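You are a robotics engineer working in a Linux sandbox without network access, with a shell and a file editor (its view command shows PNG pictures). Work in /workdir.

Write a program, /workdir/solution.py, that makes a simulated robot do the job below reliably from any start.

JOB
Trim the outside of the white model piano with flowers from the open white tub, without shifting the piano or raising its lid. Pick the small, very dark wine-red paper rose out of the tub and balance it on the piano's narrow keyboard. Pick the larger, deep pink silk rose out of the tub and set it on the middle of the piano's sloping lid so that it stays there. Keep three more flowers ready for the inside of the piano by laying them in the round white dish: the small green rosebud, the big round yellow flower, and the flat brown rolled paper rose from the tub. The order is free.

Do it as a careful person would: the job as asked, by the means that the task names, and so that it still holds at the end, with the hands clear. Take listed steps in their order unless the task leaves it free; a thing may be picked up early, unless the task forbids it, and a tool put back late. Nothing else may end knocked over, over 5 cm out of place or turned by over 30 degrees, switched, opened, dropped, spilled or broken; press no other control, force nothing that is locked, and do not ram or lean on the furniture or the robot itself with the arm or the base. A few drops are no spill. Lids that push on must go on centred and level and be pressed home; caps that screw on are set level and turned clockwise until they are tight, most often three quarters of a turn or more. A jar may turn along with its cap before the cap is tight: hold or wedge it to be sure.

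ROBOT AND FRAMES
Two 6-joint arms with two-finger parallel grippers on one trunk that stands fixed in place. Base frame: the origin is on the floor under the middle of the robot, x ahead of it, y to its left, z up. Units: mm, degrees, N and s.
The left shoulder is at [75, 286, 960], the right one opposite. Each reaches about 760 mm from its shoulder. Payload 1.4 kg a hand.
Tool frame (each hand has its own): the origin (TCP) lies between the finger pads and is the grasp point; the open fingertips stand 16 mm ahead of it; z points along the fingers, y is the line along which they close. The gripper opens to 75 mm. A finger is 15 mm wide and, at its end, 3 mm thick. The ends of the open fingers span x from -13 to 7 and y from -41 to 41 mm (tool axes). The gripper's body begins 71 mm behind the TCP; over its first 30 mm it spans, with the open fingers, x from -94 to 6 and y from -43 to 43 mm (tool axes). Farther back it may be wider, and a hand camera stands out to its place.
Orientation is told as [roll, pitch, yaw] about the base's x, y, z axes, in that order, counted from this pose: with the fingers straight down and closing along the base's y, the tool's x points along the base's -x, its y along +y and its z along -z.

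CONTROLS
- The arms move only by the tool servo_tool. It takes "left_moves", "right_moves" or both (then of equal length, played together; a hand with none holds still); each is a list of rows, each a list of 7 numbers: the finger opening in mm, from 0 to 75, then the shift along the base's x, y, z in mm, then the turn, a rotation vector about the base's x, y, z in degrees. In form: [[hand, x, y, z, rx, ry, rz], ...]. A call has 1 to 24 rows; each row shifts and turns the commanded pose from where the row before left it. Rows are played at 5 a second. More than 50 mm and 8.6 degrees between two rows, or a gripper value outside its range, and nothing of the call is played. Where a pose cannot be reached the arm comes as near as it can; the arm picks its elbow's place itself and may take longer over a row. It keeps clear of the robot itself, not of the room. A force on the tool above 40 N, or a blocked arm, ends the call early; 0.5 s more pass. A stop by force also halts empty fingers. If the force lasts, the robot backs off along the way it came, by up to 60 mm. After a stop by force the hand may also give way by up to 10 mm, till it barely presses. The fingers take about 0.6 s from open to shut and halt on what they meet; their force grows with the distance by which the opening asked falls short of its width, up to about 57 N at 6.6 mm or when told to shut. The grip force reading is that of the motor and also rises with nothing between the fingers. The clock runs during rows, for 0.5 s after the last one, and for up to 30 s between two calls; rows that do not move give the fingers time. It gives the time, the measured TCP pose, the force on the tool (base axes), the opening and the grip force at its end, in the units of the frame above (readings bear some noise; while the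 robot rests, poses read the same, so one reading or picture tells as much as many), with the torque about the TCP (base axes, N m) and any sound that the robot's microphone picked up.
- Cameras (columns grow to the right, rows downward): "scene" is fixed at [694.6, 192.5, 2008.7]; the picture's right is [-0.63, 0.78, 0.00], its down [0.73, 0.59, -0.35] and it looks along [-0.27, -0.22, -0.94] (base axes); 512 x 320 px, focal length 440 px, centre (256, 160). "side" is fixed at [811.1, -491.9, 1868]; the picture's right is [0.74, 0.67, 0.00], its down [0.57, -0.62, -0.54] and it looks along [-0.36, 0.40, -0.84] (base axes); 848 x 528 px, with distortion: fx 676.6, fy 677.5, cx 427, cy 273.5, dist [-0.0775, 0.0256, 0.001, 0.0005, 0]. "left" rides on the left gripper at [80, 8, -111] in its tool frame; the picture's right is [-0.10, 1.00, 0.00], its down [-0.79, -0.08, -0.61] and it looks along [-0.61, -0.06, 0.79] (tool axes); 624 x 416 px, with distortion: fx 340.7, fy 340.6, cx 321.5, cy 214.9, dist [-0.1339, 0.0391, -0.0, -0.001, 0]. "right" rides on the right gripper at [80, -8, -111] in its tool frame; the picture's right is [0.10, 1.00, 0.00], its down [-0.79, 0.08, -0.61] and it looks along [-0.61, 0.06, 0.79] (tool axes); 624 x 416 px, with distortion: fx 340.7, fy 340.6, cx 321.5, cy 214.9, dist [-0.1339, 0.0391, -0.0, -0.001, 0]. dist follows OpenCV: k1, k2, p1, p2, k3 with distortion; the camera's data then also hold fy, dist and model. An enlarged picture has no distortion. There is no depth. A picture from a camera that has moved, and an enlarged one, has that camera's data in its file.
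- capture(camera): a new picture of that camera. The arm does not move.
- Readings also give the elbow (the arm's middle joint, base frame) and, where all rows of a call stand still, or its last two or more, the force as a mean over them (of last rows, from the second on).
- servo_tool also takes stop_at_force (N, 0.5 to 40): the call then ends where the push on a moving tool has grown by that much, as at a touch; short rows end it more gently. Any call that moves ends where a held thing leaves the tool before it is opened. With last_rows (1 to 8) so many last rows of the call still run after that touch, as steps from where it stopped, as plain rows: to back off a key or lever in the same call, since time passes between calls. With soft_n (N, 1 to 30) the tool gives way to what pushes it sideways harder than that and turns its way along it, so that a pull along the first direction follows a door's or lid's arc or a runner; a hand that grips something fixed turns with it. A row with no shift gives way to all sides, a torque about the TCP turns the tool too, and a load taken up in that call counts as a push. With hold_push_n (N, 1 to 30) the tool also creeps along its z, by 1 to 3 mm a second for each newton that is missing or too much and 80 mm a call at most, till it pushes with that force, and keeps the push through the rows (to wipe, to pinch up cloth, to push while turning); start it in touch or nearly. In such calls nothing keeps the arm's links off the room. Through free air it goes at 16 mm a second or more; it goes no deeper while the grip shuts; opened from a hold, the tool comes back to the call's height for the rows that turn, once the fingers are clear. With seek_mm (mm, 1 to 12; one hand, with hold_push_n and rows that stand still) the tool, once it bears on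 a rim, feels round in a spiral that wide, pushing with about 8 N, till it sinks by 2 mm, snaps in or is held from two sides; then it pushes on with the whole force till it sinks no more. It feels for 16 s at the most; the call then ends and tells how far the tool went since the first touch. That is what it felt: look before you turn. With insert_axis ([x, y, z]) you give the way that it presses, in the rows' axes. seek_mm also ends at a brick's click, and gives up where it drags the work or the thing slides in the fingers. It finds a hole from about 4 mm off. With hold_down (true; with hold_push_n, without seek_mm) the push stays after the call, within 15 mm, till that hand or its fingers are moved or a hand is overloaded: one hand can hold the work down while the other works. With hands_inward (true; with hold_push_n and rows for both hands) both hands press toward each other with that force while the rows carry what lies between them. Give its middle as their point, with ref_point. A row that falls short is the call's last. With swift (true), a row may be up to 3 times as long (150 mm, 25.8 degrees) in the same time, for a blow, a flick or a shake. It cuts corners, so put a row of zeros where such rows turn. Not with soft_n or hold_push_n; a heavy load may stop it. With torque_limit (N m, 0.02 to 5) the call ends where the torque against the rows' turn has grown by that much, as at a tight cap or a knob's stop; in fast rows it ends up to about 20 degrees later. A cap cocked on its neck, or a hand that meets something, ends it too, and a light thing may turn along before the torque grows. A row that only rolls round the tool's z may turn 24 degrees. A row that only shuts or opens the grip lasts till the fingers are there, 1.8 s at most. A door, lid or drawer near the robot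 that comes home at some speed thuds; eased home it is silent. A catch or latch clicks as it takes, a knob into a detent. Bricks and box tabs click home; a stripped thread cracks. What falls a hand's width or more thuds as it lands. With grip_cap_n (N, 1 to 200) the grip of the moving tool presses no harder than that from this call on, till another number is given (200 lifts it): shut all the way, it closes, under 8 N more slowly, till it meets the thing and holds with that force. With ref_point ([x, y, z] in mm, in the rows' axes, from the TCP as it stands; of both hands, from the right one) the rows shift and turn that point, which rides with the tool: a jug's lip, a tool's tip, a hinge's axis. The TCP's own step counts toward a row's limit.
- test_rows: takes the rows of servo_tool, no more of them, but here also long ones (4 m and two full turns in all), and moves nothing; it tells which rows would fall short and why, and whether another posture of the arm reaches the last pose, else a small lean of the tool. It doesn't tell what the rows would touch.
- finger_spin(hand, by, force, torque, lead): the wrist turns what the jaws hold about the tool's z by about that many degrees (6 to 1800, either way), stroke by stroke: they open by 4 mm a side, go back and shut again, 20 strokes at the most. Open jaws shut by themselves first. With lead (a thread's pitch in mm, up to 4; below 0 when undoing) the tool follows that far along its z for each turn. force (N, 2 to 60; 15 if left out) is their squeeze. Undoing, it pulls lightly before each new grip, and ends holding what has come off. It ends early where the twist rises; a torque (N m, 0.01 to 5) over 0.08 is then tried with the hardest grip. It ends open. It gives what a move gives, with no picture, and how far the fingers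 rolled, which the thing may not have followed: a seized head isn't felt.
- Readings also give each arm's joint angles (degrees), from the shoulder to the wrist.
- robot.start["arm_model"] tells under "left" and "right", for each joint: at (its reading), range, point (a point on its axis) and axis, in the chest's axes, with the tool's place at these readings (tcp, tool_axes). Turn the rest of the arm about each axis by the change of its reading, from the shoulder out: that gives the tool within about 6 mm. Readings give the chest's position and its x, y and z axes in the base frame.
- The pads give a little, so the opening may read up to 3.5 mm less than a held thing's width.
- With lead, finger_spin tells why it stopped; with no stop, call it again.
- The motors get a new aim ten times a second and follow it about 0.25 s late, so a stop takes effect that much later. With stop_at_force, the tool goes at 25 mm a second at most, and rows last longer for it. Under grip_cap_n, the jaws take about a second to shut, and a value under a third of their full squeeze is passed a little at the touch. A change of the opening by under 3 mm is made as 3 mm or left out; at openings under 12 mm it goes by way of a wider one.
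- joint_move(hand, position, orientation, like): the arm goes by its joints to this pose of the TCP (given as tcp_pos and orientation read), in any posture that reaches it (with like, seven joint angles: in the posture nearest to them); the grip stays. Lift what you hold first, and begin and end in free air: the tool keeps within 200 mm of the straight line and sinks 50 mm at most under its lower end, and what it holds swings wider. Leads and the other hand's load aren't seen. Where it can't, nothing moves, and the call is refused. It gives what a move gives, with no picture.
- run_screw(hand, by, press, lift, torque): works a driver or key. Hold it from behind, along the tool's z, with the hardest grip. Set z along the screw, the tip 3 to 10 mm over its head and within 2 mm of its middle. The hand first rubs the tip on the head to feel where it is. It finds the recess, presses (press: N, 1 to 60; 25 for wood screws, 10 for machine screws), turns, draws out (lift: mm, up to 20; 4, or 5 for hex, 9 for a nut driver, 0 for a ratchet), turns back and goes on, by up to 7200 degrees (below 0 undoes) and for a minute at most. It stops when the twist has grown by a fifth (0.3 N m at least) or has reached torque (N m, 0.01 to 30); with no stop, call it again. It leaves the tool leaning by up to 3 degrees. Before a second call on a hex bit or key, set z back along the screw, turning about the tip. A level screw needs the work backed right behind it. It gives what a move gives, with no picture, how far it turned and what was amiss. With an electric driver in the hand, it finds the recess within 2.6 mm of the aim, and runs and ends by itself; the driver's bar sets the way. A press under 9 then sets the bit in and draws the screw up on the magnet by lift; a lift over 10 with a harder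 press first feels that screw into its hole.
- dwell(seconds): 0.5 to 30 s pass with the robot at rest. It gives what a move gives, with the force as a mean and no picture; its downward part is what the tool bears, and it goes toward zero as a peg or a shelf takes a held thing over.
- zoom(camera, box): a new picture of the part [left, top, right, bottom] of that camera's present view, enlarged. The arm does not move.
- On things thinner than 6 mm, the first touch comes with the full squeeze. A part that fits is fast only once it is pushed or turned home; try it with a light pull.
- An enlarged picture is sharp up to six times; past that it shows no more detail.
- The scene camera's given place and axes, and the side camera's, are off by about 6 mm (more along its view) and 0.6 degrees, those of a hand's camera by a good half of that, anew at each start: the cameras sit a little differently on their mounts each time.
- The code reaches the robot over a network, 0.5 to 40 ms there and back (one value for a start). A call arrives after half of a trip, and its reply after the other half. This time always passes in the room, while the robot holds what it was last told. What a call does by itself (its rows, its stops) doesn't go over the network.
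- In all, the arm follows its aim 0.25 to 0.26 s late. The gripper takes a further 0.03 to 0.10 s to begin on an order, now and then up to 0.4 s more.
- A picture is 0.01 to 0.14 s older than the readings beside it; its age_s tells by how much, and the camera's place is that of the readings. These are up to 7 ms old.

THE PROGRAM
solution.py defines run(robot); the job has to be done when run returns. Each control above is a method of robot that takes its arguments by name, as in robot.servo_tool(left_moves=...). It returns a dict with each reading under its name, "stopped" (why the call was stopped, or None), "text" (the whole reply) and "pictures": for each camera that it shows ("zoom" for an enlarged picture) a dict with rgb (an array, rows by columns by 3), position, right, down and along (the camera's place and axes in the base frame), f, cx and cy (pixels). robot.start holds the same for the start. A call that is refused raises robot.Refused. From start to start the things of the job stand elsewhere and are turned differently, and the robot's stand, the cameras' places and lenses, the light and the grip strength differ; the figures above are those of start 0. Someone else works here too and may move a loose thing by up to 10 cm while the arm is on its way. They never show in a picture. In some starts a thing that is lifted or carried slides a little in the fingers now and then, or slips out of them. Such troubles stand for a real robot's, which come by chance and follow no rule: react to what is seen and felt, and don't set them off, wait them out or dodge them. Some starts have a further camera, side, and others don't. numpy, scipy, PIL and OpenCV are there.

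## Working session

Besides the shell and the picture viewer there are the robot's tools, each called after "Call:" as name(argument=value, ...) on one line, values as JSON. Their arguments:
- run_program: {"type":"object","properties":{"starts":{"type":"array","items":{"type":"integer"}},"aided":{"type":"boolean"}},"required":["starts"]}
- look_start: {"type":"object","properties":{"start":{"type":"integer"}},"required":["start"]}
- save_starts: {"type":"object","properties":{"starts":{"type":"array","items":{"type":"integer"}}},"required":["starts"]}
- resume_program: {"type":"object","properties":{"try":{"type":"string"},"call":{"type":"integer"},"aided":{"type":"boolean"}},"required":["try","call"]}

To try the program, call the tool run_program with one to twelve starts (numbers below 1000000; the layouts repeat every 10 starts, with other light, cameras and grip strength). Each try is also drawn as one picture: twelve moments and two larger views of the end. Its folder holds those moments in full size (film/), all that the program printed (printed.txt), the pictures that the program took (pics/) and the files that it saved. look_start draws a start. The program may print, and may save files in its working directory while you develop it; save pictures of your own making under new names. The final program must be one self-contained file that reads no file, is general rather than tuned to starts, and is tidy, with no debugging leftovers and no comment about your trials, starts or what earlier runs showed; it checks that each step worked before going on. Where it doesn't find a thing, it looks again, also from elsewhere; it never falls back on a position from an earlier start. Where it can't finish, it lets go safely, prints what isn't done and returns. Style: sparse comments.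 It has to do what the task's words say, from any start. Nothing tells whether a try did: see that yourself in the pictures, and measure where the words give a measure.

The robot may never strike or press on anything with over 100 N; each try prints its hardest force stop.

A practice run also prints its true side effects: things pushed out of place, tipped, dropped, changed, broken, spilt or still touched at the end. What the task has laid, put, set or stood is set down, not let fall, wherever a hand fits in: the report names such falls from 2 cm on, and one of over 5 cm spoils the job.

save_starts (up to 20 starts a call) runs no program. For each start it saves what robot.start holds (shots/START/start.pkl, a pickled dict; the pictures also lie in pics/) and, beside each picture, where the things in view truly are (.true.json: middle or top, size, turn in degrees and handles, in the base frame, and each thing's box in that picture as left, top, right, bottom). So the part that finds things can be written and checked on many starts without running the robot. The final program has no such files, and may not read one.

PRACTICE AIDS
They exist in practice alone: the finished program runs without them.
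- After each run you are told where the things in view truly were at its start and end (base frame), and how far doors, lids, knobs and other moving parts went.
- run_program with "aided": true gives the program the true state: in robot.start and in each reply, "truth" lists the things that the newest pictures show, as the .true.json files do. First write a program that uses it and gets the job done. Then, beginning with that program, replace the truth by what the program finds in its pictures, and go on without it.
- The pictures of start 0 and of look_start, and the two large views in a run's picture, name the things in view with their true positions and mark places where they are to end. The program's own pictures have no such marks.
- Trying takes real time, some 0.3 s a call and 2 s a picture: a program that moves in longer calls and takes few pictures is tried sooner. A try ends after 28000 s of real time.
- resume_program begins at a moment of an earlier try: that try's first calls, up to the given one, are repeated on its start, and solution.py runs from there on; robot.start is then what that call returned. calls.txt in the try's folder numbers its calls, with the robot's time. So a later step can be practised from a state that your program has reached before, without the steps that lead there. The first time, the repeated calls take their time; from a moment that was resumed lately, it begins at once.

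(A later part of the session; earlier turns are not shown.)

```bash
cd /workdir && cat src/40_arm.py src/50_bench.py
```

```text
def between(start, end, stride=25.0):
    """Poses on the straight way, at most stride apart."""
    step = start.step_to(end)
    count = int(np.ceil(max(norm(step[:3]) / stride, norm(step[3:]) / 4.5, 1)))
    return [start.moved(step * (k + 1) / count) for k in range(count)]


class Arm:
    """One arm, moved in true poses: its readings are corrected and its commands lead the friction."""
    FRICTION = np.array([0.2, 0.72, 0.5, 0.48, 0.32, 0.2])
    LEAST_BEND, LEAST_WIDTH, NO_CAP = 33.0, 10, 200

    def __init__(self, robot, hand, calibration):
        self.robot, self.hand, self.calibration = robot, hand, calibration
        self.chain = Chain(robot.start, hand)
        self.asked, self.width, self.lead = float(FULL_OPENING), None, np.outer([-1, 1], self.FRICTION)
        self.note(robot.start)
        self.command, self.other = self.read, None
        self.mount = self.read.inverse() @ View.of(robot.start["pictures"][hand]).pose

    def note(self, reply):
        axes = Rotation.from_euler("xyz", reply[self.hand + "_orientation"], degrees=True).as_matrix()
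        self.read = Pose(np.array(reply[self.hand + "_tcp_pos"], float), axes @ FINGERS_DOWN)
        coarse = np.array(reply[self.hand + "_joint angles"])[Chain.JOINTS]
        fine = self.chain.solve(self.read, coarse)
        self.q = coarse if fine is None else fine
        self.opening, self.squeeze = reply[self.hand + "_opening"], reply[self.hand + "_gripper_force"]

    @property
    def pose(self):
        return self.read.moved(self.calibration.error(self.hand, self.chain, self.q, self.read))

    def joints(self, pose, q=None):
        """The joint readings at which the tool truly has this pose; None if it is too far."""
        q, read = self.q if q is None else q, pose
        for _ in range(2):
            read = pose.moved(-self.calibration.error(self.hand, self.chain, q, read))
            q = self.chain.solve(read, q)
            if q is None:
                break
        return q

    def reaches(self, pose, leeway=3.0):
        """A nearly straight elbow does not count: there the readings cannot be trusted."""
        q = self.joints(pose)
        return self.chain.leeway(q) > leeway and q[2] > self.LEAST_BEND + leeway

    def admits(self, poses):
        """Whether the robot finds the way through these poses clear of its own body."""
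        q, aims = self.q, [self.command]
        for pose in poses:
            q = self.joints(pose, q)
            if q is None:
                return False
            aims.append(self.chain.forward(q)[0])
        rows = [[self.asked, *a.step_to(b).tolist()] for a, b in zip(aims, aims[1:])]
        return "fall short" not in self.robot.test_rows(**{self.hand + "_moves": rows})["text"]

    def play(self, rows, **options):
        """Returns why the rows were cut short, if they were; that resets the commands of both arms."""
        for first in range(0, len(rows), 24):
            reply = self.robot.servo_tool(**{self.hand + "_moves": rows[first:first + 24]}, **options)
            self.note(reply)
            if reply["stopped"]:
                for arm in (self, self.other):
                    arm.note(reply)
                    arm.command = arm.read
                if "left the tool" in reply["stopped"]:
                    self.width = None
                return reply["stopped"]
        return None

    def follow(self, poses):
        q, command, rows = self.q, self.command, []
        for pose in poses:
            goal = self.joints(pose, q)
            if self.chain.leeway(goal) < 0:
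                raise Trouble(f"the {self.hand} arm cannot reach {pose.p.round()}")
            heading = np.clip((goal - q) / 0.08, -1, 1)
            aim = goal + self.lead.mean(0) + heading * (self.lead[1] - self.lead[0]) / 2
            aim = self.chain.forward(np.clip(aim, *(self.chain.limits + [0.3, -0.3]).T))[0]
            step = command.step_to(aim)
            count = int(max(norm(step[:3]) / 48, norm(step[3:]) / 8.2)) + 1
            rows += [[self.asked, *(step / count).tolist()]] * count
            q, command = goal, aim
        self.command = command
        stopped = self.play(rows + [[self.asked] + [0.0] * 6] * 2)
        if stopped:
            raise Trouble(f"the {self.hand} arm was {stopped}")
        pushed = np.abs(heading) == 1
        side = (heading[pushed] > 0).astype(int)
        self.lead[side, pushed] += 0.6 * np.clip(q - self.q, -0.5, 0.5)[pushed]
        self.lead = np.clip(self.lead, np.outer([-1, 1], self.FRICTION) - 1, np.outer([-1, 1], self.FRICTION) + 1)

    def go(self, *poses, stride=25.0):
        self.follow([step for a, b in zip((self.pose, *poses), poses) for step in between(a, b, stride)])

    def settle(self, pose, within=0.8, tries=8):
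        for _ in range(tries):
            if norm(self.pose.p - pose.p) < within:
                break
            self.go(pose, stride=4.0)
        if norm(self.pose.p - pose.p) > within + 6:
            raise Trouble(f"the {self.hand} arm did not get to {pose.p.round()}")

    def move_fingers(self, *openings, **options):
        self.asked, self.width = float(openings[-1]), None
        self.play([[float(opening)] + [0.0] * 6 for opening in openings], **options)

    def set_opening(self, opening):
        self.move_fingers(opening, grip_cap_n=self.NO_CAP)

    def grip(self, force):
        """Shuts the fingers with a capped force, and tells whether they hold something."""
        for _ in range(6):
            before = self.opening
            self.move_fingers(0, 0, 0, grip_cap_n=force)
            if abs(self.opening - before) < 0.6:
                break
        trace("grip", self.opening, self.squeeze)
        self.width = self.opening
        return self.holding

    @property
    def holding(self):
        return self.width is not None and self.opening > self.LEAST_WIDTH

    def release(self, opening):
        first = round(self.opening) + 3
        self.move_fingers(*range(first, max(opening, first) + 1, 3))

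    def picture(self):
        """A picture of the hand's camera, with the camera's pose in the tool's frame."""
        return replace(zoom(self.robot, self.hand), pose=self.mount)


def zoom(robot, camera, box=None):
    if box is None:
        box = [0, 0, *robot.start["pictures"][camera]["rgb"].shape[1::-1]]
    return View.of(robot.zoom(camera=camera, box=[int(b) for b in box])["pictures"]["zoom"])


@dataclass(frozen=True)
class Kind:
    name: str
    hue: float
    radius: float
    height: float
    bite: float  # how far behind the fingertips its middle is held
    squeeze: float


PINK = Kind("pink silk rose", 15, 21.5, 30, 9, 2.5)
WINE = Kind("wine-red paper rose", 34, 14, 23, 6.5, 1.0)
YELLOW = Kind("yellow flower", 76, 21.5, 29, 9.5, 2.0)
GREEN = Kind("green rosebud", 89, 13, 26, 8, 1.5)
ROLLED = Kind("rolled paper rose", 73, 12, 15, 3, 2.0)
KINDS = (YELLOW, PINK, WINE, GREEN, ROLLED)


@dataclass
class Flower:
    kind: Kind
    middle: np.ndarray
    ellipse: np.ndarray

    def half_width(self, direction):
        direction = direction[..., :2] / (norm(direction[..., :2])[..., None] + 1e-9)
        return np.sqrt(np.einsum("...i,ij,...j", direction, self.ellipse, direction))

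    def distance(self, points):
        offset = points - self.middle
        return prism(norm(offset[..., :2]) - self.half_width(offset), offset[..., 2] - self.kind.height / 2)


def prism(side, top):
    """Distance from an upright body, given those from its side and from its top."""
    return np.hypot(np.maximum(side, 0), np.maximum(top, 0)) + np.minimum(np.maximum(side, top), 0)


def box_side(points, middle, half, radius=0.0):
    x, y = np.moveaxis(np.abs(points[..., :2] - middle) - half + radius, -1, 0)
    return prism(x, y) - radius


def rounded_box(half, radius):
    angles = np.radians([90 * quarter + a for quarter in range(4) for a in range(0, 91, 15)])
    corners = np.repeat([[1, 1], [-1, 1], [-1, -1], [1, -1]], 7, axis=0) * (np.array(half) - radius)
    points = corners + radius * np.c_[np.cos(angles), np.sin(angles)]
    return spread(np.vstack([points, points[:1]]), 2.0)


class Piano:
    """Frame: x along the keys to the lid's high side, y from the wall behind the keys to the tail."""
    name, YAWS, LEAST_FIT = "piano", 360, 0.25
    KEYS, SLOPE = 61.0, 11.9
    LID = np.array([(-80.3, -4), (-73, -4), (-71, 0), (63, 0), (65, -4), (69.3, -4), (69.3, 40), (68, 48), (64, 55),
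                    (55, 61), (43, 69), (36, 77), (32.5, 85), (31.5, 95), (31.5, 155), (30, 167), (26, 180),
                    (20, 190), (10, 200), (0, 204.5), (-12, 207), (-25, 208), (-40, 206.5), (-52, 203.5),
                    (-62, 198), (-70, 191), (-76, 182), (-79, 172), (-80.3, 160), (-80.3, -4)])
    BLACK_KEYS = [-71.2 + 6.78 * k for k in range(1, 21) if k % 7 in (1, 2, 4, 5, 6)]

    def __init__(self):
        edge = spread(self.LID, 2.0)
        self.outline = lifted(edge, self.lid_height(edge))
        self.grid = Grid.over([-200, -150], np.array([200, 330]), 1.0)
        inside = self.grid.fill(self.LID)
        self.side = distance_transform_edt(1 - inside) - distance_transform_edt(inside)

    def lid_height(self, points):
        return 113 + (np.clip(points[..., 0], -80, 70) + 21.7) * np.tan(np.radians(self.SLOPE))

    def lid_side(self, points):
        return sample(self.side, self.grid.index(points)[..., ::-1])

    def ground(self, points):
        keys = np.where(box_side(points, [0, -12], [76, 13.5]) < 0, self.KEYS, 0)
        return np.where(self.lid_side(points) < 0, self.lid_height(points), keys)

    def distance(self, points):
        z = points[..., 2]
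        over_lid = z - self.lid_height(points)
        return np.min([prism(self.lid_side(points), over_lid),
                       prism(box_side(points, [0, -12], [76, 13.5]), z - self.KEYS),
                       prism(box_side(np.abs(points) * [1, -1, 1], [74.5, -12], [2, 16]), z - 85)
                       + 99 * (points[..., 1] > 4),
                       prism(box_side(points, [44, 38], [27, 36]), over_lid - 4),
                       prism(box_side(points, [2, 178], [21, 29]), over_lid - 4),
                       *(prism(box_side(points, [-73, y], [23, 13]), over_lid - 5) for y in (41, 133))], axis=0)


class Tub:
    name, YAWS = "tub", 180
    FLOOR, RIM, HALF = 3.0, 58.0, np.array([104.0, 68.0])
    outline = lifted(rounded_box(HALF, 28), RIM)

    def side(self, points):
        return box_side(points, [0, 0], self.HALF, 28)

    def ground(self, points):
        return np.where(self.side(points) < 0, self.FLOOR, 0)

    def distance(self, points):
        side, z = self.side(points), points[..., 2]
        wall = np.maximum(side, -side - np.interp(z, [0, self.RIM], [8.5, 5]))
        return np.minimum(prism(wall, z - self.RIM), prism(side, z - self.FLOOR))


class Dish:
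    name, YAWS, LEAST_FIT = "dish", 1, 0.6
    FLOOR, RIM, FLAT, RADIUS = 8.0, 24.0, 32.0, 55.0
    outline = lifted(rounded_box([RADIUS, RADIUS], RADIUS - 0.01), RIM)

    def ground(self, points):
        return np.interp(norm(points[..., :2]), [self.FLAT, self.RADIUS], [self.FLOOR, self.RIM], right=0)

    def distance(self, points):
        out, z = norm(points[..., :2]), points[..., 2]
        slope = np.arctan2(self.RIM - self.FLOOR, self.RADIUS - self.FLAT)
        wall = (z - self.FLOOR) * np.cos(slope) - (out - self.FLAT) * np.sin(slope)
        return np.maximum(np.minimum(z - self.FLOOR, wall), prism(out - self.RADIUS, z - self.RIM))


PIANO, TUB, DISH = Piano(), Tub(), Dish()


class Bench:
    """What is known to stand on the table."""

    def __init__(self, table):
        self.table, self.places, self.flowers = table, {}, {}

    def ground(self, points):
        heights = [thing.ground(pose.local(points)) for thing, pose in self.places.items()]
        return self.table + np.max([np.zeros(points.shape[:-1]), *heights], axis=0)

    def distance(self, points, without=None):
        return np.min([points[..., 2] - self.table,
                       *(thing.distance(pose.local(points)) for thing, pose in self.places.items()),
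                       *(flower.distance(points) for kind, flower in self.flowers.items() if kind != without)], axis=0)

    def footing(self, spot):
        """The pose of a thing's foot that stands at this spot."""
        piano = self.places[PIANO]
        on_lid = PIANO.lid_side(piano.local([spot]))[0] < 0 and spot[2] > piano.p[2] + Piano.KEYS
        return Pose(spot, turn(-piano.R[:, 1] * Piano.SLOPE * on_lid))

    def shows(self, eye, flower):
        """Whether nothing that is known hides any part of the flower from this point."""
        radius, length = flower.kind.radius, norm(eye - flower.middle)
        share = np.arange(2.5 * radius, min(length, 220), 4.0) / length
        line = flower.middle + (eye - flower.middle) * share[:, None]
        return (self.distance(line, flower.kind) > radius * (1 - share) + 5).all()

    def resting(self, view, pixel, height):
        """The farthest unhidden point on a line of sight that lies that high above its ground."""
        line = view.hit(pixel, self.table + height + np.arange(135, -0.01, -0.5)[:, None])
        below = line[:, 2] - height < self.ground(line) + 0.26
        entries = np.flatnonzero(below & ~np.r_[False, below[:-1]])
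        unhidden = np.minimum.accumulate(self.distance(line))[entries] > -3
        return line[entries[max(unhidden.sum() - 1, 0)]]
```

```bash
cd /workdir && cat src/55_sight.py src/60_plan.py
```

```text
def brightness(rgb, sigma):
    return np.log(blur(rgb.astype(np.float32).mean(2), sigma) + 8)


def chroma(rgb, valid, sigma=1.2):
    """Redness and yellowness, relative to the mostly neutral surroundings."""
    r, g, b = np.moveaxis(np.log(blur(rgb.astype(np.float32), sigma) + 6), -1, 0)
    tint = np.dstack([r - g, (r + g) / 2 - b])
    return (tint - np.median(tint[valid], axis=0)) * valid[..., None]


def placed(points, tries):
    """Points of a thing for each row of x, y, z and yaw."""
    cos, sin = np.cos(np.radians(tries[:, 3:])), np.sin(np.radians(tries[:, 3:]))
    x, y, z = points.T
    return np.stack([cos * x - sin * y, sin * x + cos * y, z + 0 * cos], -1) + tries[:, None, :3]


def stance(pose):
    return np.r_[pose.p, np.degrees(np.arctan2(pose.R[1, 0], pose.R[0, 0]))]


def standing(row):
    return Pose(row[:3], turn([0, 0, row[3]]))


def fit_outline(view, thing, near, shown=slice(None)):
    """A light thing's pose near a guess, and how much of its outline shows."""
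    scale = view.scale(near.p)
    level = brightness(view.rgb, max(0.7 * scale, 0.8))

    def score(tries):
        edge = view.project(placed(thing.outline, tries))
        return np.tanh(contrast(level, edge, max(scale, 1.0)) / 0.12)[:, shown].mean(1)

    row, fit = best_of(score, stance(near), [5, 5, 0, 3 * (thing.YAWS > 1)], [1.25, 1.25, 1, 0.75])
    return standing(row), fit


def search_outline(view, thing, table):
    """Likely poses of a light thing anywhere in the work area."""
    grid = Grid.over(*WORK_AREA + [[-80], [80]], 2.0)
    image, valid = view.top_view(grid, table + thing.outline[:, 2].mean(), blur(view.rgb, 1.0))
    slope = np.dstack(np.gradient(brightness(image, 1.3))) * cv2.erode(np.uint8(valid), np.ones((9, 9)))[..., None]
    slope = np.float32(slope / (norm(slope)[..., None] + 0.03))
    middle, found = thing.outline[:, :2].mean(0), []
    half = int(norm(thing.outline[:, :2] - middle).max() / grid.cell) + 2
    for yaw in range(0, thing.YAWS, 3):
        rotation = turn([0, 0, yaw])[:2, :2]
        edge = (thing.outline[:, :2] - middle) @ rotation.T
        stencil = np.zeros((2 * half + 1, 2 * half + 1, 2), np.float32)
        np.add.at(stencil, tuple(np.int32(np.round(edge / grid.cell) + half).T), np.gradient(edge, axis=0)[:, ::-1] * [-1, 1])
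        score = cv2.matchTemplate(slope, stencil, cv2.TM_CCORR)
        spot = np.unravel_index(score.argmax(), score.shape)
        found.append((score.max(), *(grid.point(np.add(spot, half)) - rotation @ middle), table, yaw))
    return [standing(np.array(row[1:])) for row in sorted(found, reverse=True)[:2]]


def fit_keys(view, near):
    """The piano's pose from its black keys, and how well they show."""
    scale = view.scale(near([0, -8, Piano.KEYS]))
    level = brightness(view.rgb, 0.3 * scale)
    pairs = [[(x + side * 0.9, y), (x + side * 2.6, y)] for x in Piano.BLACK_KEYS for side in (-1, 1) for y in (-4, -7, -10)]
    pairs += [[(x + dx, -11.4), (x + dx, -14.6)] for x in Piano.BLACK_KEYS for dx in (-0.9, -0.3, 0.3, 0.9)]
    black, white = lifted(pairs, Piano.KEYS - 0.3).swapaxes(0, 1)
    sight = view.pose.p - near([0, -8, Piano.KEYS])
    axes = np.array([[*near.R[:, 0], 0], [*near.R[:, 1], 0], [*sight / sight[2], 0], [0, 0, 0, 1]])

    def score(tries):
        rows = stance(near) + tries @ axes
        step = sample(level, view.project(placed(white, rows))) - sample(level, view.project(placed(black, rows)))
        return np.tanh(step / 0.7).mean(1)

    row, fit = best_of(score, np.zeros(4), [5, 7, 3, 1.5], [0.7, 1, 1, 0.75])
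    return standing(stance(near) + row @ axes), fit


def facing(view, point):
    """A frame at the point whose z points at the camera."""
    z = (view.pose.p - point) / norm(view.pose.p - point)
    y = np.cross(z, view.pose.R[:, 1])
    y /= norm(y)
    return Pose(np.asarray(point, float), np.c_[np.cross(y, z), y, z])


def find_blob(view, kind, near, reach, taken=()):
    """Points that cover a flower's silhouette, on the plane through near that faces the camera."""
    frame = facing(view, near)
    extent = reach + 2.2 * kind.radius
    grid = Grid.over([-extent, -extent], np.array([extent, extent]), 0.6 if reach < 50 else 1.0)
    image, valid = replace(view, pose=frame.inverse() @ view.pose).top_view(grid, 0)
    if not valid.any():
        return None
    tint, hue = chroma(image, valid, 0.7 / grid.cell), np.radians(kind.hue)
    along, across = tint @ [np.cos(hue), np.sin(hue)], tint @ [-np.sin(hue), np.cos(hue)]
    petal = np.clip((along - 0.08) / 0.12, 0, 1) * (np.abs(across) < 0.02 + 0.3 * along)
    leaf = (tint[..., 0] < -0.2 * tint[..., 1] - 0.02) & (tint[..., 1] > 0.15)
    member = np.float32(np.maximum(petal, leaf))
    spots = grid.points()
    for other in taken:
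        sight = frame.local(other.middle) - frame.local(view.pose.p)
        spot = sight[:2] * norm(view.pose.p - near) / -sight[2]
        member[norm(spots - spot) < other.kind.radius] = 0
    size = kind.radius / grid.cell
    ring = norm(np.moveaxis(np.mgrid[-int(1.6 * size):int(1.6 * size) + 1, -int(1.6 * size):int(1.6 * size) + 1], 0, -1)) / size
    core, rim = ring < 0.8, (ring > 1.2) & (ring < 1.6)
    score = cv2.filter2D(member, -1, np.float32(core / core.sum() - 1.3 * rim / rim.sum())) * (norm(spots) <= reach)
    for _ in range(6):
        peak = np.unravel_index(score.argmax(), score.shape)
        if score[peak] < 0.4:
            break
        away = norm(spots - spots[peak]) / kind.radius
        score[away < 1] = 0
        bloom = (away < 0.75) & (cv2.dilate(np.uint8(leaf), np.ones((5, 5))) == 0)
        if bloom.sum() < 0.3 * (away < 0.75).sum():
            continue
        if along[bloom].mean() < 0.17 or abs(across[bloom].mean()) > 0.17 * along[bloom].mean():
            continue
        mask = cv2.morphologyEx(np.uint8((member > 0.5) & (away < 1.45)), cv2.MORPH_OPEN, np.ones((3, 3)))
        outlines = cv2.findContours(cv2.morphologyEx(mask, cv2.MORPH_CLOSE, np.ones((5, 5))), cv2.RETR_EXTERNAL, cv2.CHAIN_APPROX_NONE)[0]
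        if outlines:
            mask = cv2.fillConvexPoly(np.zeros_like(mask), cv2.convexHull(max(outlines, key=cv2.contourArea)), 1)
            return frame(lifted(spots[mask > 0], 0.0))
    return None


def shift_between(before, after, middle, radius):
    """How far a held thing has moved across the line of sight between two pictures, and how sure that is."""
    frame = facing(before, middle)
    grid = Grid.over([-radius - 14] * 2, np.array([radius + 14] * 2), 0.4)
    old, new = (replace(view, pose=frame.inverse() @ view.pose).top_view(grid, 0)[0] for view in (before, after))
    old, new = (brightness(image, 1.0) - brightness(image, 6.0) for image in (old, new))
    core = np.s_[35:-35, 35:-35]
    score = cv2.matchTemplate(new, old[core], cv2.TM_CCOEFF_NORMED, mask=np.uint8(norm(grid.points()) < radius)[core])
    peak = np.unravel_index(score.argmax(), score.shape)
    return frame.R @ lifted((np.array(peak) - 35) * grid.cell, 0.0), score[peak]


@lru_cache
def hand_shape(hand, opening):
    """Points on the gripper in the tool's frame, and the share of the usual margin that each can do without."""
    points = []
    for z in (16, 12, 7, 1, -6, -14, -22, -30, -38, -46, -54):
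        front = np.interp(z, [-54, -48, -38, -27, 16], [-96, -73, -53, -43, -5])
        thickness = np.interp(z, [-54, -35, -10, 16], [19, 16, 7.5, 3])
        points += [(x, side * (opening / 2 + t), z) for x in np.linspace(front, 6.5, int((6.5 - front) / 9) + 2)
                   for side in (-1, 1) for t in (0, thickness)]
    points += [(x, y, z) for x in (-96, -62, -28, 7) for y in np.linspace(-44, 44, 7) for z in (-56, -78, -101)]
    middle = 8 if hand == "left" else -8
    camera = spread([(-15, -117), (71, -117), (88.5, -104), (101, -123), (84, -138)], 9.0)
    points += [(x, middle + y, z) for x, z in camera for y in (-15, 0, 15)]
    points = np.array(points, float)
    return points, np.interp(points[:, 2], [-10, 12], [0, 4])


@dataclass
class Site:
    """Where a flower is to stand: its foot's pose, on what, and the side from which it comes in."""
    foot: Pose
    cost: float = 0.0
    thing: object = None
    away: np.ndarray = field(default_factory=lambda: np.zeros(3))


@dataclass
class Hold:
    """A way to have the hand at a flower; middle is the flower's middle in the tool's frame."""
    cost: float
    pose: Pose
    lean: tuple
    opening: int
    middle: np.ndarray
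    width: float
    site: Site
    rise: float = HOVER

    @property
    def hover(self):
        return self.pose.shifted(UP * self.rise + self.site.away * 10)


@dataclass
class Plan:
    """A transfer of one flower, with the corners of the way to it and of the way with it."""
    arm: Arm
    flower: Flower
    grasp: Hold
    setting: Hold
    approach: list = None
    carry: list = None

    @property
    def cost(self):
        tilt, roll = self.grasp.lean
        return self.grasp.cost + self.setting.cost + 0.05 * tilt + 0.1 * abs(roll)


def cheapest_first(options):
    return sorted(options, key=lambda option: option.cost)


class Planner:
    MARGIN = 3.5
    LEANS = [(tilt, roll) for tilt in range(0, 46, 5) for roll in (0, -6, 6, -12, 12)]

    def __init__(self, bench):
        self.bench = bench

    def room(self, arm, poses, opening, kind=None):
        points, spare = hand_shape(arm.hand, round(opening))
        return (self.bench.distance(np.array([pose(points) for pose in poses]), kind) + spare).min(1)

    def holds(self, arm, flower, lean, middle, site):
        """The best hold for each heading that has room."""
        kind, (x, y, _), found = flower.kind, flower.middle - arm.chain.points[0], []
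        slant = kind.height * abs(np.sin(np.radians(lean[1])))
        for swing in range(-60, 61, 10):
            axes = attitude(np.degrees(np.arctan2(y, x)) + swing, *lean)
            width, options = 2 * flower.half_width(axes[:, 1]), []
            axes = site.foot.R @ axes
            for gap, cost in ((7.5, 0), (4, 2)):
                pose, opening = Pose(flower.middle - axes @ middle, axes), int(min(width + 2 * gap + slant, FULL_OPENING))
                room = self.room(arm, [pose.shifted(UP * 2 * bool(site.thing))], opening, kind)[0]
                if room > self.MARGIN:
                    cost += site.cost + 40 * np.exp(-room / 2.5) + 0.02 * abs(swing) + 0.15 * width
                    options.append(Hold(cost, pose, lean, opening, middle, width, site))
                if room > 7:
                    break
            found += cheapest_first(options)[:1]
        return found

    def in_sight(self, arm, flower, hold):
        """The hold, begun from high enough for the hand's camera to see the whole flower."""
        eye = hold.pose(arm.mount.p)
        for rise in np.arange(HOVER, 90, 6):
            if self.bench.shows(eye + UP * rise, flower):
                return replace(hold, rise=rise, cost=hold.cost + 0.04 * (rise - HOVER))
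        return replace(hold, cost=hold.cost + 3)

    def best_in_reach(self, arm, holds):
        return next((h for h in cheapest_first(holds) if arm.reaches(h.pose) and arm.reaches(h.hover, 2)), None)

    def transfer(self, arm, flower, sites):
        """The best plan by which this arm takes a flower and sets it down, as it stood, at one of the sites."""
        kind, plans = flower.kind, []
        origin = Site(self.bench.footing(flower.middle - UP * kind.height / 2))
        for lean, shallow in product(self.LEANS, (False, True)):
            middle = np.array([0.5, 0, 16 - kind.bite + 2 * shallow])
            grasps = [self.in_sight(arm, flower, hold) for hold in self.holds(arm, flower, lean, middle, replace(origin, cost=3 * shallow))]
            grasp = self.best_in_reach(arm, grasps)
            if grasp is None:
                continue
            settings = []
            for site in sites:
                placed_flower = Flower(kind, site.foot(UP * kind.height / 2), np.eye(2) * (grasp.width / 2) ** 2)
                settings += self.holds(arm, placed_flower, lean, middle, site)
            setting = self.best_in_reach(arm, settings)
            if setting:
                plans.append(Plan(arm, flower, grasp, setting))
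        for plan in cheapest_first(plans):
            grasp, setting = plan.grasp, plan.setting
            plan.approach = self.route(arm, arm.pose, grasp.hover, grasp.opening)
            plan.carry = self.route(arm, grasp.pose, setting.hover, grasp.width, kind, grasp.middle)
            if plan.approach and plan.carry and arm.admits(
                    [*plan.approach, grasp.hover, grasp.pose.shifted(-8 * UP), *plan.carry, setting.hover, setting.pose.shifted(-8 * UP)]):
                return plan
        return None

    def route(self, arm, start, goal, opening, kind=None, load=None, insist=False):
        """The two corners of a low way up, over and down; load is a held flower's middle in the tool's frame."""

        def room(poses):
            space = self.room(arm, poses, opening, kind)
            if load is not None:
                space = np.minimum(space, self.bench.distance(np.array([p(load) for p in poses]), kind) - kind.radius)
            return space.min()

        def raised(pose, z):
            outward = np.cross(pose.p - arm.chain.points[0], UP)
            for lean in range(0, 25, 6):
                corner = Pose(lifted(pose.p, max(z, pose.p[2])), turn(outward / norm(outward) * lean) @ pose.R)
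                if arm.reaches(corner):
                    return corner
            return None

        best = (-np.inf, None)
        for z in np.arange(50, 240, 10) + self.bench.table:
            up, down = raised(start, z), raised(goal, z)
            if up is None or down is None:
                continue
            over, legs = [up, *between(up, down, 10)], between(start, up, 10) + between(down, goal, 10)
            slack = min(room(over) - 14, room(legs) - min(room([start, goal]), 6) + 0.5)
            if slack > (best[0] if insist else 0) and all(arm.reaches(pose, 1.5) for pose in over[::4]):
                best = (slack, [up, down])
                if slack > 0:
                    break
        return best[1]
```

```bash
cd /workdir && cat src/70_job.py
```

```text
def sharp_scene(robot, detail):
    """The scene camera's picture of the work area, pieced together from enlargements."""
    whole = View.of(robot.capture(camera="scene")["pictures"]["scene"])
    spots = lifted(Grid.over(*WORK_AREA, 20.0).points().reshape(-1, 2), TABLE_GUESS + 40)
    gain = min(6.0, 1 / (detail * whole.scale(spots.mean(0))))
    image = cv2.resize(whole.rgb, None, fx=gain, fy=gain).astype(np.float32)
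    view = View(image, whole.f * gain, (whole.centre + 0.5) * gain - 0.5, whole.pose)
    pixels, size = whole.project(spots[whole.sees(spots)]), np.ceil(whole.size / gain)
    for step in np.unique((pixels - pixels.min(0)) // (size - 4), axis=0):
        corner = np.clip(np.floor(pixels.min(0)) + step * (size - 4) - 2, 0, whole.size - size)
        tile = zoom(robot, "scene", [*corner, *(corner + size)])
        ratio = view.f / tile.f
        warp = np.c_[ratio * np.eye(2), view.centre - ratio * tile.centre]
        inner = cv2.warpAffine(np.pad(np.ones(tile.size[::-1] - 6, np.float32), 3), warp, view.size) > 0.99
        part = cv2.warpAffine(tile.rgb, warp, view.size, flags=cv2.INTER_CUBIC)[inner]
        image[inner] = part * (image[inner].mean(0) / part.mean(0))
    return view


def at(point, *angles):
    return Pose(np.array(point, float), attitude(*angles))


class Survey:
    """Finds out where the cameras, the arms and the things on the table are."""
    PARK = {"right": at([200, -450, 1000], -30), "left": at([230, 450, 1000], 30)}
    LOOKOUTS = {
        "right": [at([350, -50, 960], 0), at([440, -60, 950], 25, 10, 10), at([360, 30, 940], 40, 10, -10),
                  at([480, -80, 950], -10, 25), at([400, 20, 935], 30, 30), at([370, -80, 930], -15, 15)],
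        "left": [at([380, 200, 960], 0), at([470, 130, 960], -30, 10, 10), at([350, 60, 940], -40, 0, -10),
                 at([500, 200, 970], 10, 20), at([420, 60, 940], -10, 25), at([400, 160, 930], 15, 15)]}
    OVERLOOKS = {"right": [at([380, -110, 875], 20, -15), at([290, -130, 890], 10, -20), at([360, 0, 900], 35, 10)],
                 "left": [at([290, 110, 890], -30, -20), at([380, 190, 900], -10, -10), at([400, 50, 910], -40, 5)]}
    MIDDLE, RANGE = np.array([400.0, 30.0]), 330

    def __init__(self, robot):
        self.robot, self.calibration = robot, Calibration(TABLE_GUESS)
        self.arms = {hand: Arm(robot, hand, self.calibration) for hand in HANDS}
        self.arms["left"].other, self.arms["right"].other = self.arms["right"], self.arms["left"]
        self.bench = Bench(TABLE_GUESS)
        self.planner = Planner(self.bench)
        self.scene = self.raw_scene = self.table_map = None
        self.lost, self.fallen = set(), set()

    def calibrate(self):
        for hand, arm in self.arms.items():
            arm.go(self.PARK[hand])
        self.raw_scene = sharp_scene(self.robot, 0.62)
        self.table_map = TableMap(self.raw_scene, TABLE_GUESS)
        for hand, arm in self.arms.items():
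            sights = []
            for pose in self.LOOKOUTS[hand]:
                if arm.reaches(pose):
                    arm.go(*[at([300, pose.p[1] * 2, 990], 0)] * (not sights), pose)
                    sights.append((arm.picture(), arm.q, arm.read))
            arm.go(at([300, arm.pose.p[1] * 2, 990], 0), self.PARK[hand])
            arm.mount = arm.mount.shifted(mount_error([view for view, _, _ in sights]))
            if sum(self.register(arm, replace(view, pose=arm.mount), q, read, 40) for view, q, read in sights) < 3:
                raise Trouble(f"the {hand} camera could not be located")
            trace("mount", arm.mount.p)
        self.calibration.fix_room()
        self.bench.table = self.calibration.table
        self.scene = self.calibration.scene(self.raw_scene)
        self.table_map = TableMap(self.scene, self.bench.table)

    def register(self, arm, view, q, read, search):
        tool = read.moved(self.calibration.error(arm.hand, arm.chain, q, read))
        pixels = self.table_map.match(replace(view, pose=tool @ view.pose), search)
        return pixels is not None and self.calibration.update(arm.hand, arm.chain, q, read, view, self.raw_scene, *pixels)

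    def look(self, arm):
        """A hand picture in the base frame; the table in it refines the arm's pose."""
        view = arm.picture()
        self.register(arm, view, arm.q, arm.read, 10)
        return replace(view, pose=arm.pose @ view.pose)

    def travel(self, arm, goal):
        corners = self.planner.route(arm, arm.pose, goal, arm.opening, insist=True)
        arm.go(*corners or [arm.pose.shifted(-70 * arm.pose.R[:, 2])], goal)

    def park(self):
        for hand, arm in self.arms.items():
            if norm(arm.pose.p - self.PARK[hand].p) > 30:
                self.travel(arm, self.PARK[hand])

    def views(self):
        """The scene camera's picture, then those of the hands from several places."""
        yield self.scene
        for hand, arm in self.arms.items():
            for pose in self.OVERLOOKS[hand]:
                if arm.reaches(pose):
                    self.travel(arm, pose)
                    yield self.look(arm)
            self.park()

    def find_thing(self, view, thing):
        fits = [fit_outline(view, thing, self.bench.places[thing])] if thing in self.bench.places else []
        if not fits or fits[0][1] < 0.65:
            fits = [fit_outline(view, thing, guess) for guess in search_outline(view, thing, self.bench.table)]
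        pose, fit = max(fits, key=lambda found: found[1])
        if fit >= 0.65:
            self.bench.places[thing] = pose
        return fit >= 0.65

    def flower_near(self, view, kind, near, reach):
        for radius in (reach, 8):
            blob = find_blob(view, kind, near, radius, self.bench.flowers.values())
            if blob is None:
                return None
            near = self.bench.resting(view, view.project(blob.mean(0)), kind.height / 2)
        sizes, axes = np.linalg.eigh(np.cov(blob[:, :2].T))
        radii = kind.radius * np.clip(np.sqrt(sizes / np.sqrt(sizes.prod())), 0.9, 1.12)
        return Flower(kind, near, axes * radii ** 2 @ axes.T) if norm(near[:2] - self.MIDDLE) < self.RANGE else None

    def find_again(self, last):
        """A flower at about the place where it was last seen or put."""
        view = self.scene
        if not self.bench.shows(view.pose.p, last) and find_blob(view, last.kind, last.middle, 8) is not None:
            return last
        return self.flower_near(view, last.kind, last.middle, 14)

    def search(self, view, kind):
        places = [(self.bench.places[TUB].p + UP * 15, 100)] * (kind in (PINK, WINE, ROLLED))
        if view is self.scene:
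            places.append((lifted(self.MIDDLE, self.bench.table + 15), self.RANGE))
        else:
            spots = lifted(Grid.over([270, -230], np.array([680, 330]), 100.0).points().reshape(-1, 2), self.bench.table + 15)
            places += [(spot, 72) for spot in spots[view.sees(spots)]]
        return next(filter(None, (self.flower_near(view, kind, near, reach) for near, reach in places)), None)

    def keep(self, flower):
        if flower:
            self.bench.flowers[flower.kind] = flower
        return flower is not None

    def find_all(self):
        last, self.bench.flowers, things = self.bench.flowers, {}, [PIANO, TUB, DISH]
        for view in self.views():
            things = [thing for thing in things if not self.find_thing(view, thing)]
            if not things:
                break
        else:
            raise Trouble(f"the {things[0].name} was not found")
        kinds = [kind for kind in KINDS if kind not in last or not self.keep(self.find_again(last[kind]))]
        for view in self.views():
            kinds = [kind for kind in kinds if not self.keep(self.search(view, kind))]
            if self.lost.issuperset(kinds):
                break
            trace("searching", [kind.name for kind in kinds])
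        self.lost = set(kinds)
        self.park()

    def refresh(self):
        self.park()
        self.scene = self.calibration.scene(sharp_scene(self.robot, 0.9))
        self.find_all()

    def bare_spots(self):
        """Free spots of the table between the arms, the roomiest first."""
        grid = Grid.over([230, -160], np.array([540, 260]), 2.0)
        image, valid = self.scene.top_view(grid, self.bench.table, blur(self.scene.rgb, 1.5))
        level, spots = brightness(image, 1), lifted(grid.points(), self.bench.table)
        bare = valid & (norm(chroma(image, valid)) < 0.1) & (np.abs(level - np.median(level)) < 0.45)
        bare &= self.bench.ground(spots) == self.bench.table
        room = distance_transform_edt(np.pad(bare, 1))[1:-1, 1:-1] * grid.cell
        while room.max() > 32:
            spot = spots[np.unravel_index(room.argmax(), room.shape)]
            room[norm(spots - spot) < 50] = 0
            yield spot


class Transfer:
    """Carries out a plan, looking and feeling on the way."""

    def __init__(self, survey, plan, slack):
        self.survey, self.bench, self.plan, self.slack = survey, survey.bench, plan, slack
        self.arm, self.kind = plan.arm, plan.flower.kind
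        self.middle = self.picture = None
        self.aloft = False

    def check_place(self, view, thing):
        """Makes sure that a thing has not been moved, by the part of its outline that the hand does not hide."""
        arm, pose = self.arm, self.bench.places[thing]
        edge = arm.pose.local(pose(thing.outline)) - arm.mount.p
        x, y, _ = (arm.mount.p + edge * (16 - arm.mount.p[2]) / edge[:, 2:]).T
        hidden = (x < -75) | (x < 25) & (np.abs(y) < arm.opening / 2 + 14 - 0.9 * np.minimum(x, 0))
        shown = view.sees(pose(thing.outline), 10) & ~hidden & (edge[:, 2] > 0)
        if shown.mean() > 0.15:
            found, fit = fit_outline(view, thing, pose, shown)
            trace("  check", thing.name, round(shown.mean(), 2), round(fit, 2), found.p - pose.p)
            if fit < thing.LEAST_FIT:
                raise Trouble(f"the {thing.name} is no longer where it was")

    def check_flower(self, view):
        flower = self.plan.flower
        if view.sees(flower.middle, 20) and self.bench.shows(view.pose.p, flower):
            blob = find_blob(view, self.kind, flower.middle, 8)
            trace("  sighted", None if blob is None else view.pose.R.T @ (blob.mean(0) - flower.middle))
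            if blob is None or norm(blob.mean(0) - flower.middle) > self.slack:
                raise Trouble(f"the {self.kind.name} is no longer where it was")

    def pick(self):
        arm, flower, grasp = self.arm, self.plan.flower, self.plan.grasp
        arm.set_opening(grasp.opening)
        arm.go(*self.plan.approach)
        self.check_flower(self.survey.look(arm))
        try:
            for height, within in ((grasp.rise, 3), (14, 2), (0, 1.2)):
                pose = grasp.pose.shifted(UP * height)
                arm.go(pose, stride=8)
                arm.settle(pose, within)
                self.check_flower(self.survey.look(arm))
                trace("pick", height, "off", arm.pose.p - pose.p)
            arm.settle(grasp.pose, 1.2)
            if not arm.grip(self.kind.squeeze):
                raise Trouble(f"the {self.kind.name} was missed")
        except Trouble:
            arm.set_opening(grasp.opening)
            arm.go(grasp.hover, stride=8)
            raise
        del self.bench.flowers[self.kind]
        self.middle, self.aloft = arm.pose.local(flower.middle) * [1, 0, 1], True
        trace("@", self.kind.name, arm.pose(self.middle), "held", self.middle, arm.opening)

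    def inspect(self):
        """Takes a picture, and notes how far the flower is seen or felt to have slid down in the fingers."""
        arm = self.arm
        if not arm.holding:
            raise Trouble(f"the {self.kind.name} slipped out of the fingers")
        view = self.survey.look(arm)
        before, self.picture = self.picture, replace(view, pose=arm.mount)
        if before:
            shift, sure = shift_between(before, self.picture, self.middle, 0.42 * (arm.opening + 4))
            across, down = facing(before, self.middle).R[:, :2], -arm.pose.R[2]
            fall = across @ across.T @ down
            seen = shift @ fall / (fall @ fall) * (sure > 0.45)
            felt = np.sqrt(arm.width ** 2 - arm.opening ** 2) / 2 if arm.width - arm.opening > 1.4 else 0
            trace("@", self.kind.name, arm.pose(self.middle), "sure", round(sure, 2), "seen", round(seen, 1), "felt", round(felt, 1), "N", arm.squeeze, arm.opening)
            if max(seen, felt) > 1.5:
                self.middle, arm.width = self.middle + down * max(seen, felt), arm.opening
        return view

    def set_down(self, setting):
        """Lets the flower go just clear of its place, so that it is never pressed."""
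        arm, site = self.arm, setting.site
        spot, on_keys = setting.pose(setting.middle), site.thing is PIANO and self.kind == WINE
        for height, out, within in ((16, 8, 2.5), (9, 2, 1.5), (4, 0, 1.5)) if on_keys else ((13, 0, 4), (3.5, 0, 2.5)):
            view = self.inspect()
            if on_keys and out:
                piano, fit = fit_keys(view, self.bench.places[PIANO])
                trace("keys", self.bench.places[PIANO].local(piano.p), round(fit, 2))
                if fit < 0.4:
                    raise Trouble("the keyboard is not where it was")
                spot = setting.pose(setting.middle) + piano.p - self.bench.places[PIANO].p
            elif site.thing and height > 10:
                self.check_place(view, site.thing)
            pose = Pose(spot + UP * height + site.away * out - setting.pose.R @ self.middle, setting.pose.R)
            arm.go(pose, stride=6 if height > 5 else 3)
            arm.settle(pose, within, 4)
            self.aloft = not arm.holding and self.aloft
            trace("place", height, "off", arm.pose.p - pose.p)
        self.bench.flowers[self.kind] = Flower(self.kind, spot, np.eye(2) * self.kind.radius ** 2)
        arm.release(setting.opening)
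        arm.go(pose.shifted(UP * 8 + site.away * 4), setting.hover.shifted(site.away * 5), stride=6)

    def give_up(self):
        """Returns a flower that is still held to where it came from, or else lowers it where it is."""
        arm, grasp = self.arm, self.plan.grasp
        with suppress(Trouble):
            if arm.holding:
                corners = self.survey.planner.route(arm, arm.pose, grasp.hover, arm.opening, self.kind, self.middle, True)
                arm.go(*corners or self.plan.carry[::-1], grasp.hover)
                self.set_down(grasp)
        with suppress(Trouble):
            if arm.holding:
                spot = arm.pose(self.middle)
                ground = self.bench.ground(spot + CIRCLE * self.kind.radius).max()
                arm.go(arm.pose.shifted(UP * (ground + self.kind.height / 2 + 4 - spot[2])), stride=5)
        if arm.asked == 0:
            arm.release(grasp.opening)

    def run(self):
        self.pick()
        try:
            self.inspect()
            self.arm.go(self.plan.carry[0], stride=15)
            self.inspect()
            self.arm.go(self.plan.carry[1], self.plan.setting.hover)
            self.set_down(self.plan.setting)
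        except Trouble:
            self.give_up()
            raise
        finally:
            if self.aloft:
                self.survey.fallen.add(self.kind)
            else:
                self.survey.fallen.discard(self.kind)


class Job:
    ORDER, TRIES = (PINK, ROLLED, GREEN, YELLOW, WINE), 6
    DISH_SLOTS = {YELLOW: (14, 0, 0), GREEN: (-15, 17.5, 0), ROLLED: (-15, -17.5, 0)}

    def __init__(self, robot):
        self.survey = Survey(robot)
        self.arms, self.bench, self.planner = self.survey.arms, self.survey.bench, self.survey.planner

    def is_done(self, kind):
        if kind not in self.bench.flowers or kind in self.survey.fallen:
            return False
        x, y, z = self.bench.places[PIANO if kind in (PINK, WINE) else DISH].local(self.bench.flowers[kind].middle)
        if kind == WINE:
            return abs(x) < 65 and -24 < y < 0 and z > Piano.KEYS
        if kind == PINK:
            return abs(x + 22) < 28 and abs(y - 124) < 26
        return np.hypot(x, y) < Dish.RADIUS - 0.9 * kind.radius

    def sites(self, kind):
        piano = self.bench.places[PIANO]
        if kind == WINE:
            return [Site(Pose(piano([x, -15.5, Piano.KEYS]), np.eye(3)), abs(x) / 30, PIANO, -piano.R[:, 1]) for x in (0, -15, -30)]
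        if kind == PINK:
            spot = np.array([-21.0, 120.0])
            return [Site(self.bench.footing(piano(lifted(spot, PIANO.lid_height(spot)))), 0, PIANO)]
        dish, sites = self.bench.places[DISH].p, []
        x, y, _ = dish - self.arms["right"].chain.points[0]
        slot = dish + turn([0, 0, np.degrees(np.arctan2(y, x))]) @ self.DISH_SLOTS[kind]
        base = 0.75 * kind.radius * CIRCLE
        others = [flower for other, flower in self.bench.flowers.items() if other != kind]
        for spot in lifted(Grid.over(dish[:2] - 30, dish[:2] + 31, 3.0).points().reshape(-1, 2), dish[2] + Dish.FLOOR):
            gap = min([flower.distance(spot) - kind.radius for flower in others], default=99)
            rise = self.bench.ground(spot + base).max() - spot[2]
            if norm(spot - dish) < 30:
                sites.append(Site(Pose(spot + UP * rise, np.eye(3)), 0.3 * norm(spot - slot) + rise + 2 * np.exp(-gap / 2), DISH))
        return cheapest_first(sites)[:2]

    def direct_plan(self, flower, sites):
        hands = HANDS[::-1] if flower.kind == PINK else HANDS
        return next(filter(None, (self.planner.transfer(self.arms[hand], flower, sites) for hand in hands)), None)

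    def plan(self, kind):
        """A transfer to the flower's place, or else to a free spot from which that can be done."""
        flower, sites = self.bench.flowers[kind], self.sites(kind)
        plan = self.direct_plan(flower, sites)
        for spot in islice(self.survey.bare_spots(), 0 if plan else 4):
            if self.direct_plan(replace(flower, middle=spot + UP * kind.height / 2), sites):
                plan = self.direct_plan(flower, [Site(Pose(spot, np.eye(3)))])
            if plan:
                break
        if plan is None:
            raise Trouble(f"the {kind.name} cannot be reached")
        trace("PLAN", kind.name, plan.arm.hand, plan.grasp.lean, plan.grasp.opening, "bite", 16 - plan.grasp.middle[2], round(plan.grasp.cost, 1), round(plan.setting.cost, 1), plan.setting.site.foot.p)
        return plan

    def run(self):
        self.survey.calibrate()
        self.survey.find_all()
        tries = dict.fromkeys(self.ORDER, 0)
        while True:
            due = [kind for kind in self.ORDER if kind in self.bench.flowers and not self.is_done(kind) and tries[kind] < self.TRIES]
            if not due:
                return
            kind = min(due, key=lambda kind: tries[kind] // 3)
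            tries[kind] += 1
            try:
                Transfer(self.survey, self.plan(kind), 5 + tries[kind]).run()
            except Trouble as trouble:
                print(f"{trouble}; looking again")
            self.survey.refresh()


def trace(*words):
    print(*words)


def run(robot):
    job = Job(robot)
    try:
        job.run()
    except (Trouble, robot.Refused) as trouble:
        print(f"stopped: {trouble}")
        with suppress(Trouble, robot.Refused):
            job.survey.park()
    undone = [kind.name for kind in Job.ORDER if not job.is_done(kind)]
    print(f"not in place: {', '.join(undone)}" if undone else "all five flowers are in place")
```

```bash
cd /workdir && cat t16.py mkset.py t17.py t11.py tr.py sv.py; ls runs | tail -30
```

```text
from rp import *
S=pickle.load(open('set.pkl','rb'));K={k.name:k for k in KINDS}
for (run,c,n),(v,p,tilt) in sorted(S.items(),key=lambda x:(x[0][2],x[1][2])):
    k=K[n];b=find_blob(v,k,p,16)
    q=p if b is None else b.mean(0)
    fr=facing(v,q);g=Grid.over([-45,-45],np.array([45,45]),0.6);im,val=replace(v,pose=fr.inverse()@v.pose).top_view(g,0)
    t=chroma(im,val,1.2);d=norm(g.points());leaf=(t[...,0]<-0.2*t[...,1]-0.02)&(t[...,1]>0.15)
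    m=(d<k.radius*(0.75 if b is not None else 1.6))&(norm(t)>0.15)&(cv2.dilate(np.uint8(leaf),np.ones((5,5)))==0);mean=t[m].mean(0)
    print(run[-7:],n[:6],'tilt',tilt,'MISS' if b is None else (q-p).round(0),'area',0 if b is None else round(len(b)*.36/np.pi/k.radius**2,2),'hue',round(np.degrees(np.arctan2(mean[1],mean[0]))),'sat',round(norm(mean),2),'leaf',round((leaf&(d<k.radius*1.2)).sum()*.36))
"""collects (view, kind, true middle mapped to est frame) for dropped flowers"""
from rp import *
import sys,os
main.trace=lambda *w:None
NAMES={'wine-red paper rose':WINE,'pink silk rose':PINK,'green rosebud':GREEN,'yellow ranunculus':YELLOW,'rolled paper rose':ROLLED}
S=pickle.load(open('set.pkl','rb')) if os.path.exists('set.pkl') else {}
for run in sys.argv[1:]:
    R=Replay(run);j=R.job();T={};seen=[]
    caps=R.captures()
    state={}
    for i,(n,k,rep) in enumerate(R.log):
        for x in rep.get('truth',[]) or []:
            if x['name'] in NAMES: T[NAMES[x['name']].name]=(np.array(x['centre']),x['tilt'])
        state[i+1]=dict(T)
    off=None
    for c in caps:
        t=state[min(c+2,len(R.log))]
        new=[k for k,(p,tilt) in t.items() if not any(k==a and norm(p-b)<4 and abs(tilt-tl)<10 for a,b,tl in seen) and (tilt>20 or c==caps[0])]
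        if not new: continue
        v=R.scene(j,c)
        for k in new:
            p,tilt=t[k];seen.append((k,p,tilt))
            fr=facing(v,p);uv=v.project(p).astype(int);a=np.clip(uv-170,0,None)
            S[(run,c,k)]=(replace(v,rgb=np.clip(v.rgb[a[1]:a[1]+340,a[0]:a[0]+340],0,255).astype('u1'),centre=v.centre-a),p,tilt)
pickle.dump(S,open('set.pkl','wb'));print(len(S))
from rp import *
S=pickle.load(open('set.pkl','rb'));K={k.name:k for k in KINDS};out=[]
for (run,c,n),(v,p,tilt) in sorted(S.items(),key=lambda x:(x[0][2],x[1][2])):
    if tilt<76: continue
    k=K[n]
    fr=facing(v,p);g=Grid.over([-45,-45],np.array([45,45]),0.6);im,val=replace(v,pose=fr.inverse()@v.pose).top_view(g,0)
    t=chroma(im,val,1.2);h=np.degrees(np.arctan2(t[...,1],t[...,0]));s=norm(t);d=norm(g.points())
    m=(s>0.12)&(d<k.radius+10)
    print(n[:6],tilt,np.histogram(h[m],np.arange(-10,151,10))[0])
    hs=cv2.applyColorMap(np.uint8(np.clip((h+10)/160,0,1)*255),cv2.COLORMAP_JET)*(s>0.12)[...,None]
    out.append(np.vstack([bgr(im),hs.astype('u1')]))
cv2.imwrite('v/a.png',np.hstack(out[-9:]))
from dat import *
import main
main.trace=lambda *w:None
D=pickle.load(open('cal9.pkl','rb'))
class R:
    def test_rows(s,**k): return {"text":""}
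def mkjob(i):
    z,S,H,T=D[i];r=R();r.start=load(RUNS[i])[0];J=Job(r);J.bench.table=z;s=J.survey;s.scene=S
    for h,a in J.arms.items(): a.read=s.PARK[h];a.q=a.chain.solve(a.read)
    s.find_all();return J
yw=lambda P:round(float(np.degrees(np.arctan2(-P.R[0,1],P.R[1,1]))))
def show(J,p,t):
    a,g,s,k=p.arm,p.grasp,p.setting,p.flower.kind
    print(k.name[:6],a.hand,g.lean,'yaw',yw(g.pose),yw(s.pose),'open',g.opening,s.opening,'bite',16-g.middle[2],'room',J.planner.room(a,[g.pose],g.opening,k),J.planner.room(a,[s.pose],s.opening,k),'rise',g.rise,'vis',int(J.bench.shows(g.hover(a.mount.p),p.flower)),s.site.foot.p.round(),'elb',a.joints(g.pose)[2].round(),'z',p.approach[1].p[2].round(),p.carry[0].p[2].round(),round(time.time()-t,1))
K=dict(p=PINK,w=WINE,r=ROLLED,g=GREEN,y=YELLOW)
if __name__=='__main__':
  for i in map(int,sys.argv[2:]):
    J=mkjob(i);print('--',i,J.bench.places[TUB].p,[[J.arms[h].reaches(p) for p in P] for h,P in Survey.OVERLOOKS.items()] if i==0 else '')
    for k in [K[c] for c in sys.argv[1]]:
      for _ in range(2):
        t=time.time();p=J.plan(k);show(J,p,t)
        J.bench.flowers[k]=replace(J.bench.flowers[k],middle=p.setting.site.foot(UP*k.height/2))
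        if p.setting.site.thing: break
import sys,glob,re
r=sorted(glob.glob(f'/workdir/runs/{sys.argv[1]}*'),key=len)[0]
lo,hi=(int(sys.argv[2]),int(sys.argv[3])) if len(sys.argv)>3 else (0,99999)
out=[];g=[]
for l in open(r+'/trace.txt'):
    w=l.split()
    if not w or not w[0].isdigit(): out.append(l.rstrip());continue
    if not lo<=int(w[0])<=hi: continue
    if w[1]=='grip': out.append(f'{w[0]} GRIP {w[2]}:{w[3]}');continue
    if w[1]=='true' and g: g.append('('+w[2][0]+' '+' '.join(re.findall(r'-?\d+',l)[1:])+')');continue
    if g: out.append('  grip '+' '.join(g));g=[]
    if w[1]=='true':
        s='('+w[2]+' '+' '.join(re.findall(r'-?\d+',l)[1:])+')'
        if out and out[-1].startswith('  T'): out[-1]+=s
        else: out.append(f'  T{w[0]} '+s)
        continue
    out.append(re.sub(r'\s+',' ',l).replace('[ ','[').replace(' ]',']')[:150])
print('\n'.join(o if len(o)<420 else o[:200]+' ... '+o[-200:] for o in out))
import sys,glob,pickle
from mont import mont
def files(r):
    start,log=pickle.load(open(r+'/log.pkl','rb'))
    fs=sorted(f for f in glob.glob(r+'/pics/*.png') if not f.split('/')[-1].startswith('000'))
    fs.sort(key=lambda f:int(f.split('/')[-1].split('_')[0]))
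    calls=[i+1 for i,(n,k,rep) in enumerate(log) if n in('zoom','capture')]
    return dict(zip(calls[::-1],fs[::-1]))
if __name__=='__main__':
    r=sorted(glob.glob(f'/workdir/runs/{sys.argv[1]}*'),key=len)[0]
    F=files(r);ns=[min(F,key=lambda c:abs(c-int(n)+.1)) for n in sys.argv[2:]]
    mont([F[n] for n in ns],'/workdir/v/a.png',3 if len(ns)>4 else 2,.8 if len(ns)>4 else .9,labels=[str(n) for n in ns])
054_start0
054_start1
054_start12
054_start14
055_start1
056_start1
057_start1
058_start1
059_start1
060_start1
061_start1
062_start1
063_start1
064_start12
065_start14
066_start12
067_start1
067_start12
067_start13
067_start15
068_start12
069_start12
070_start12
071_start1
072_start1
073_start1
074_start16
074_start17
074_start18
075_start18
```

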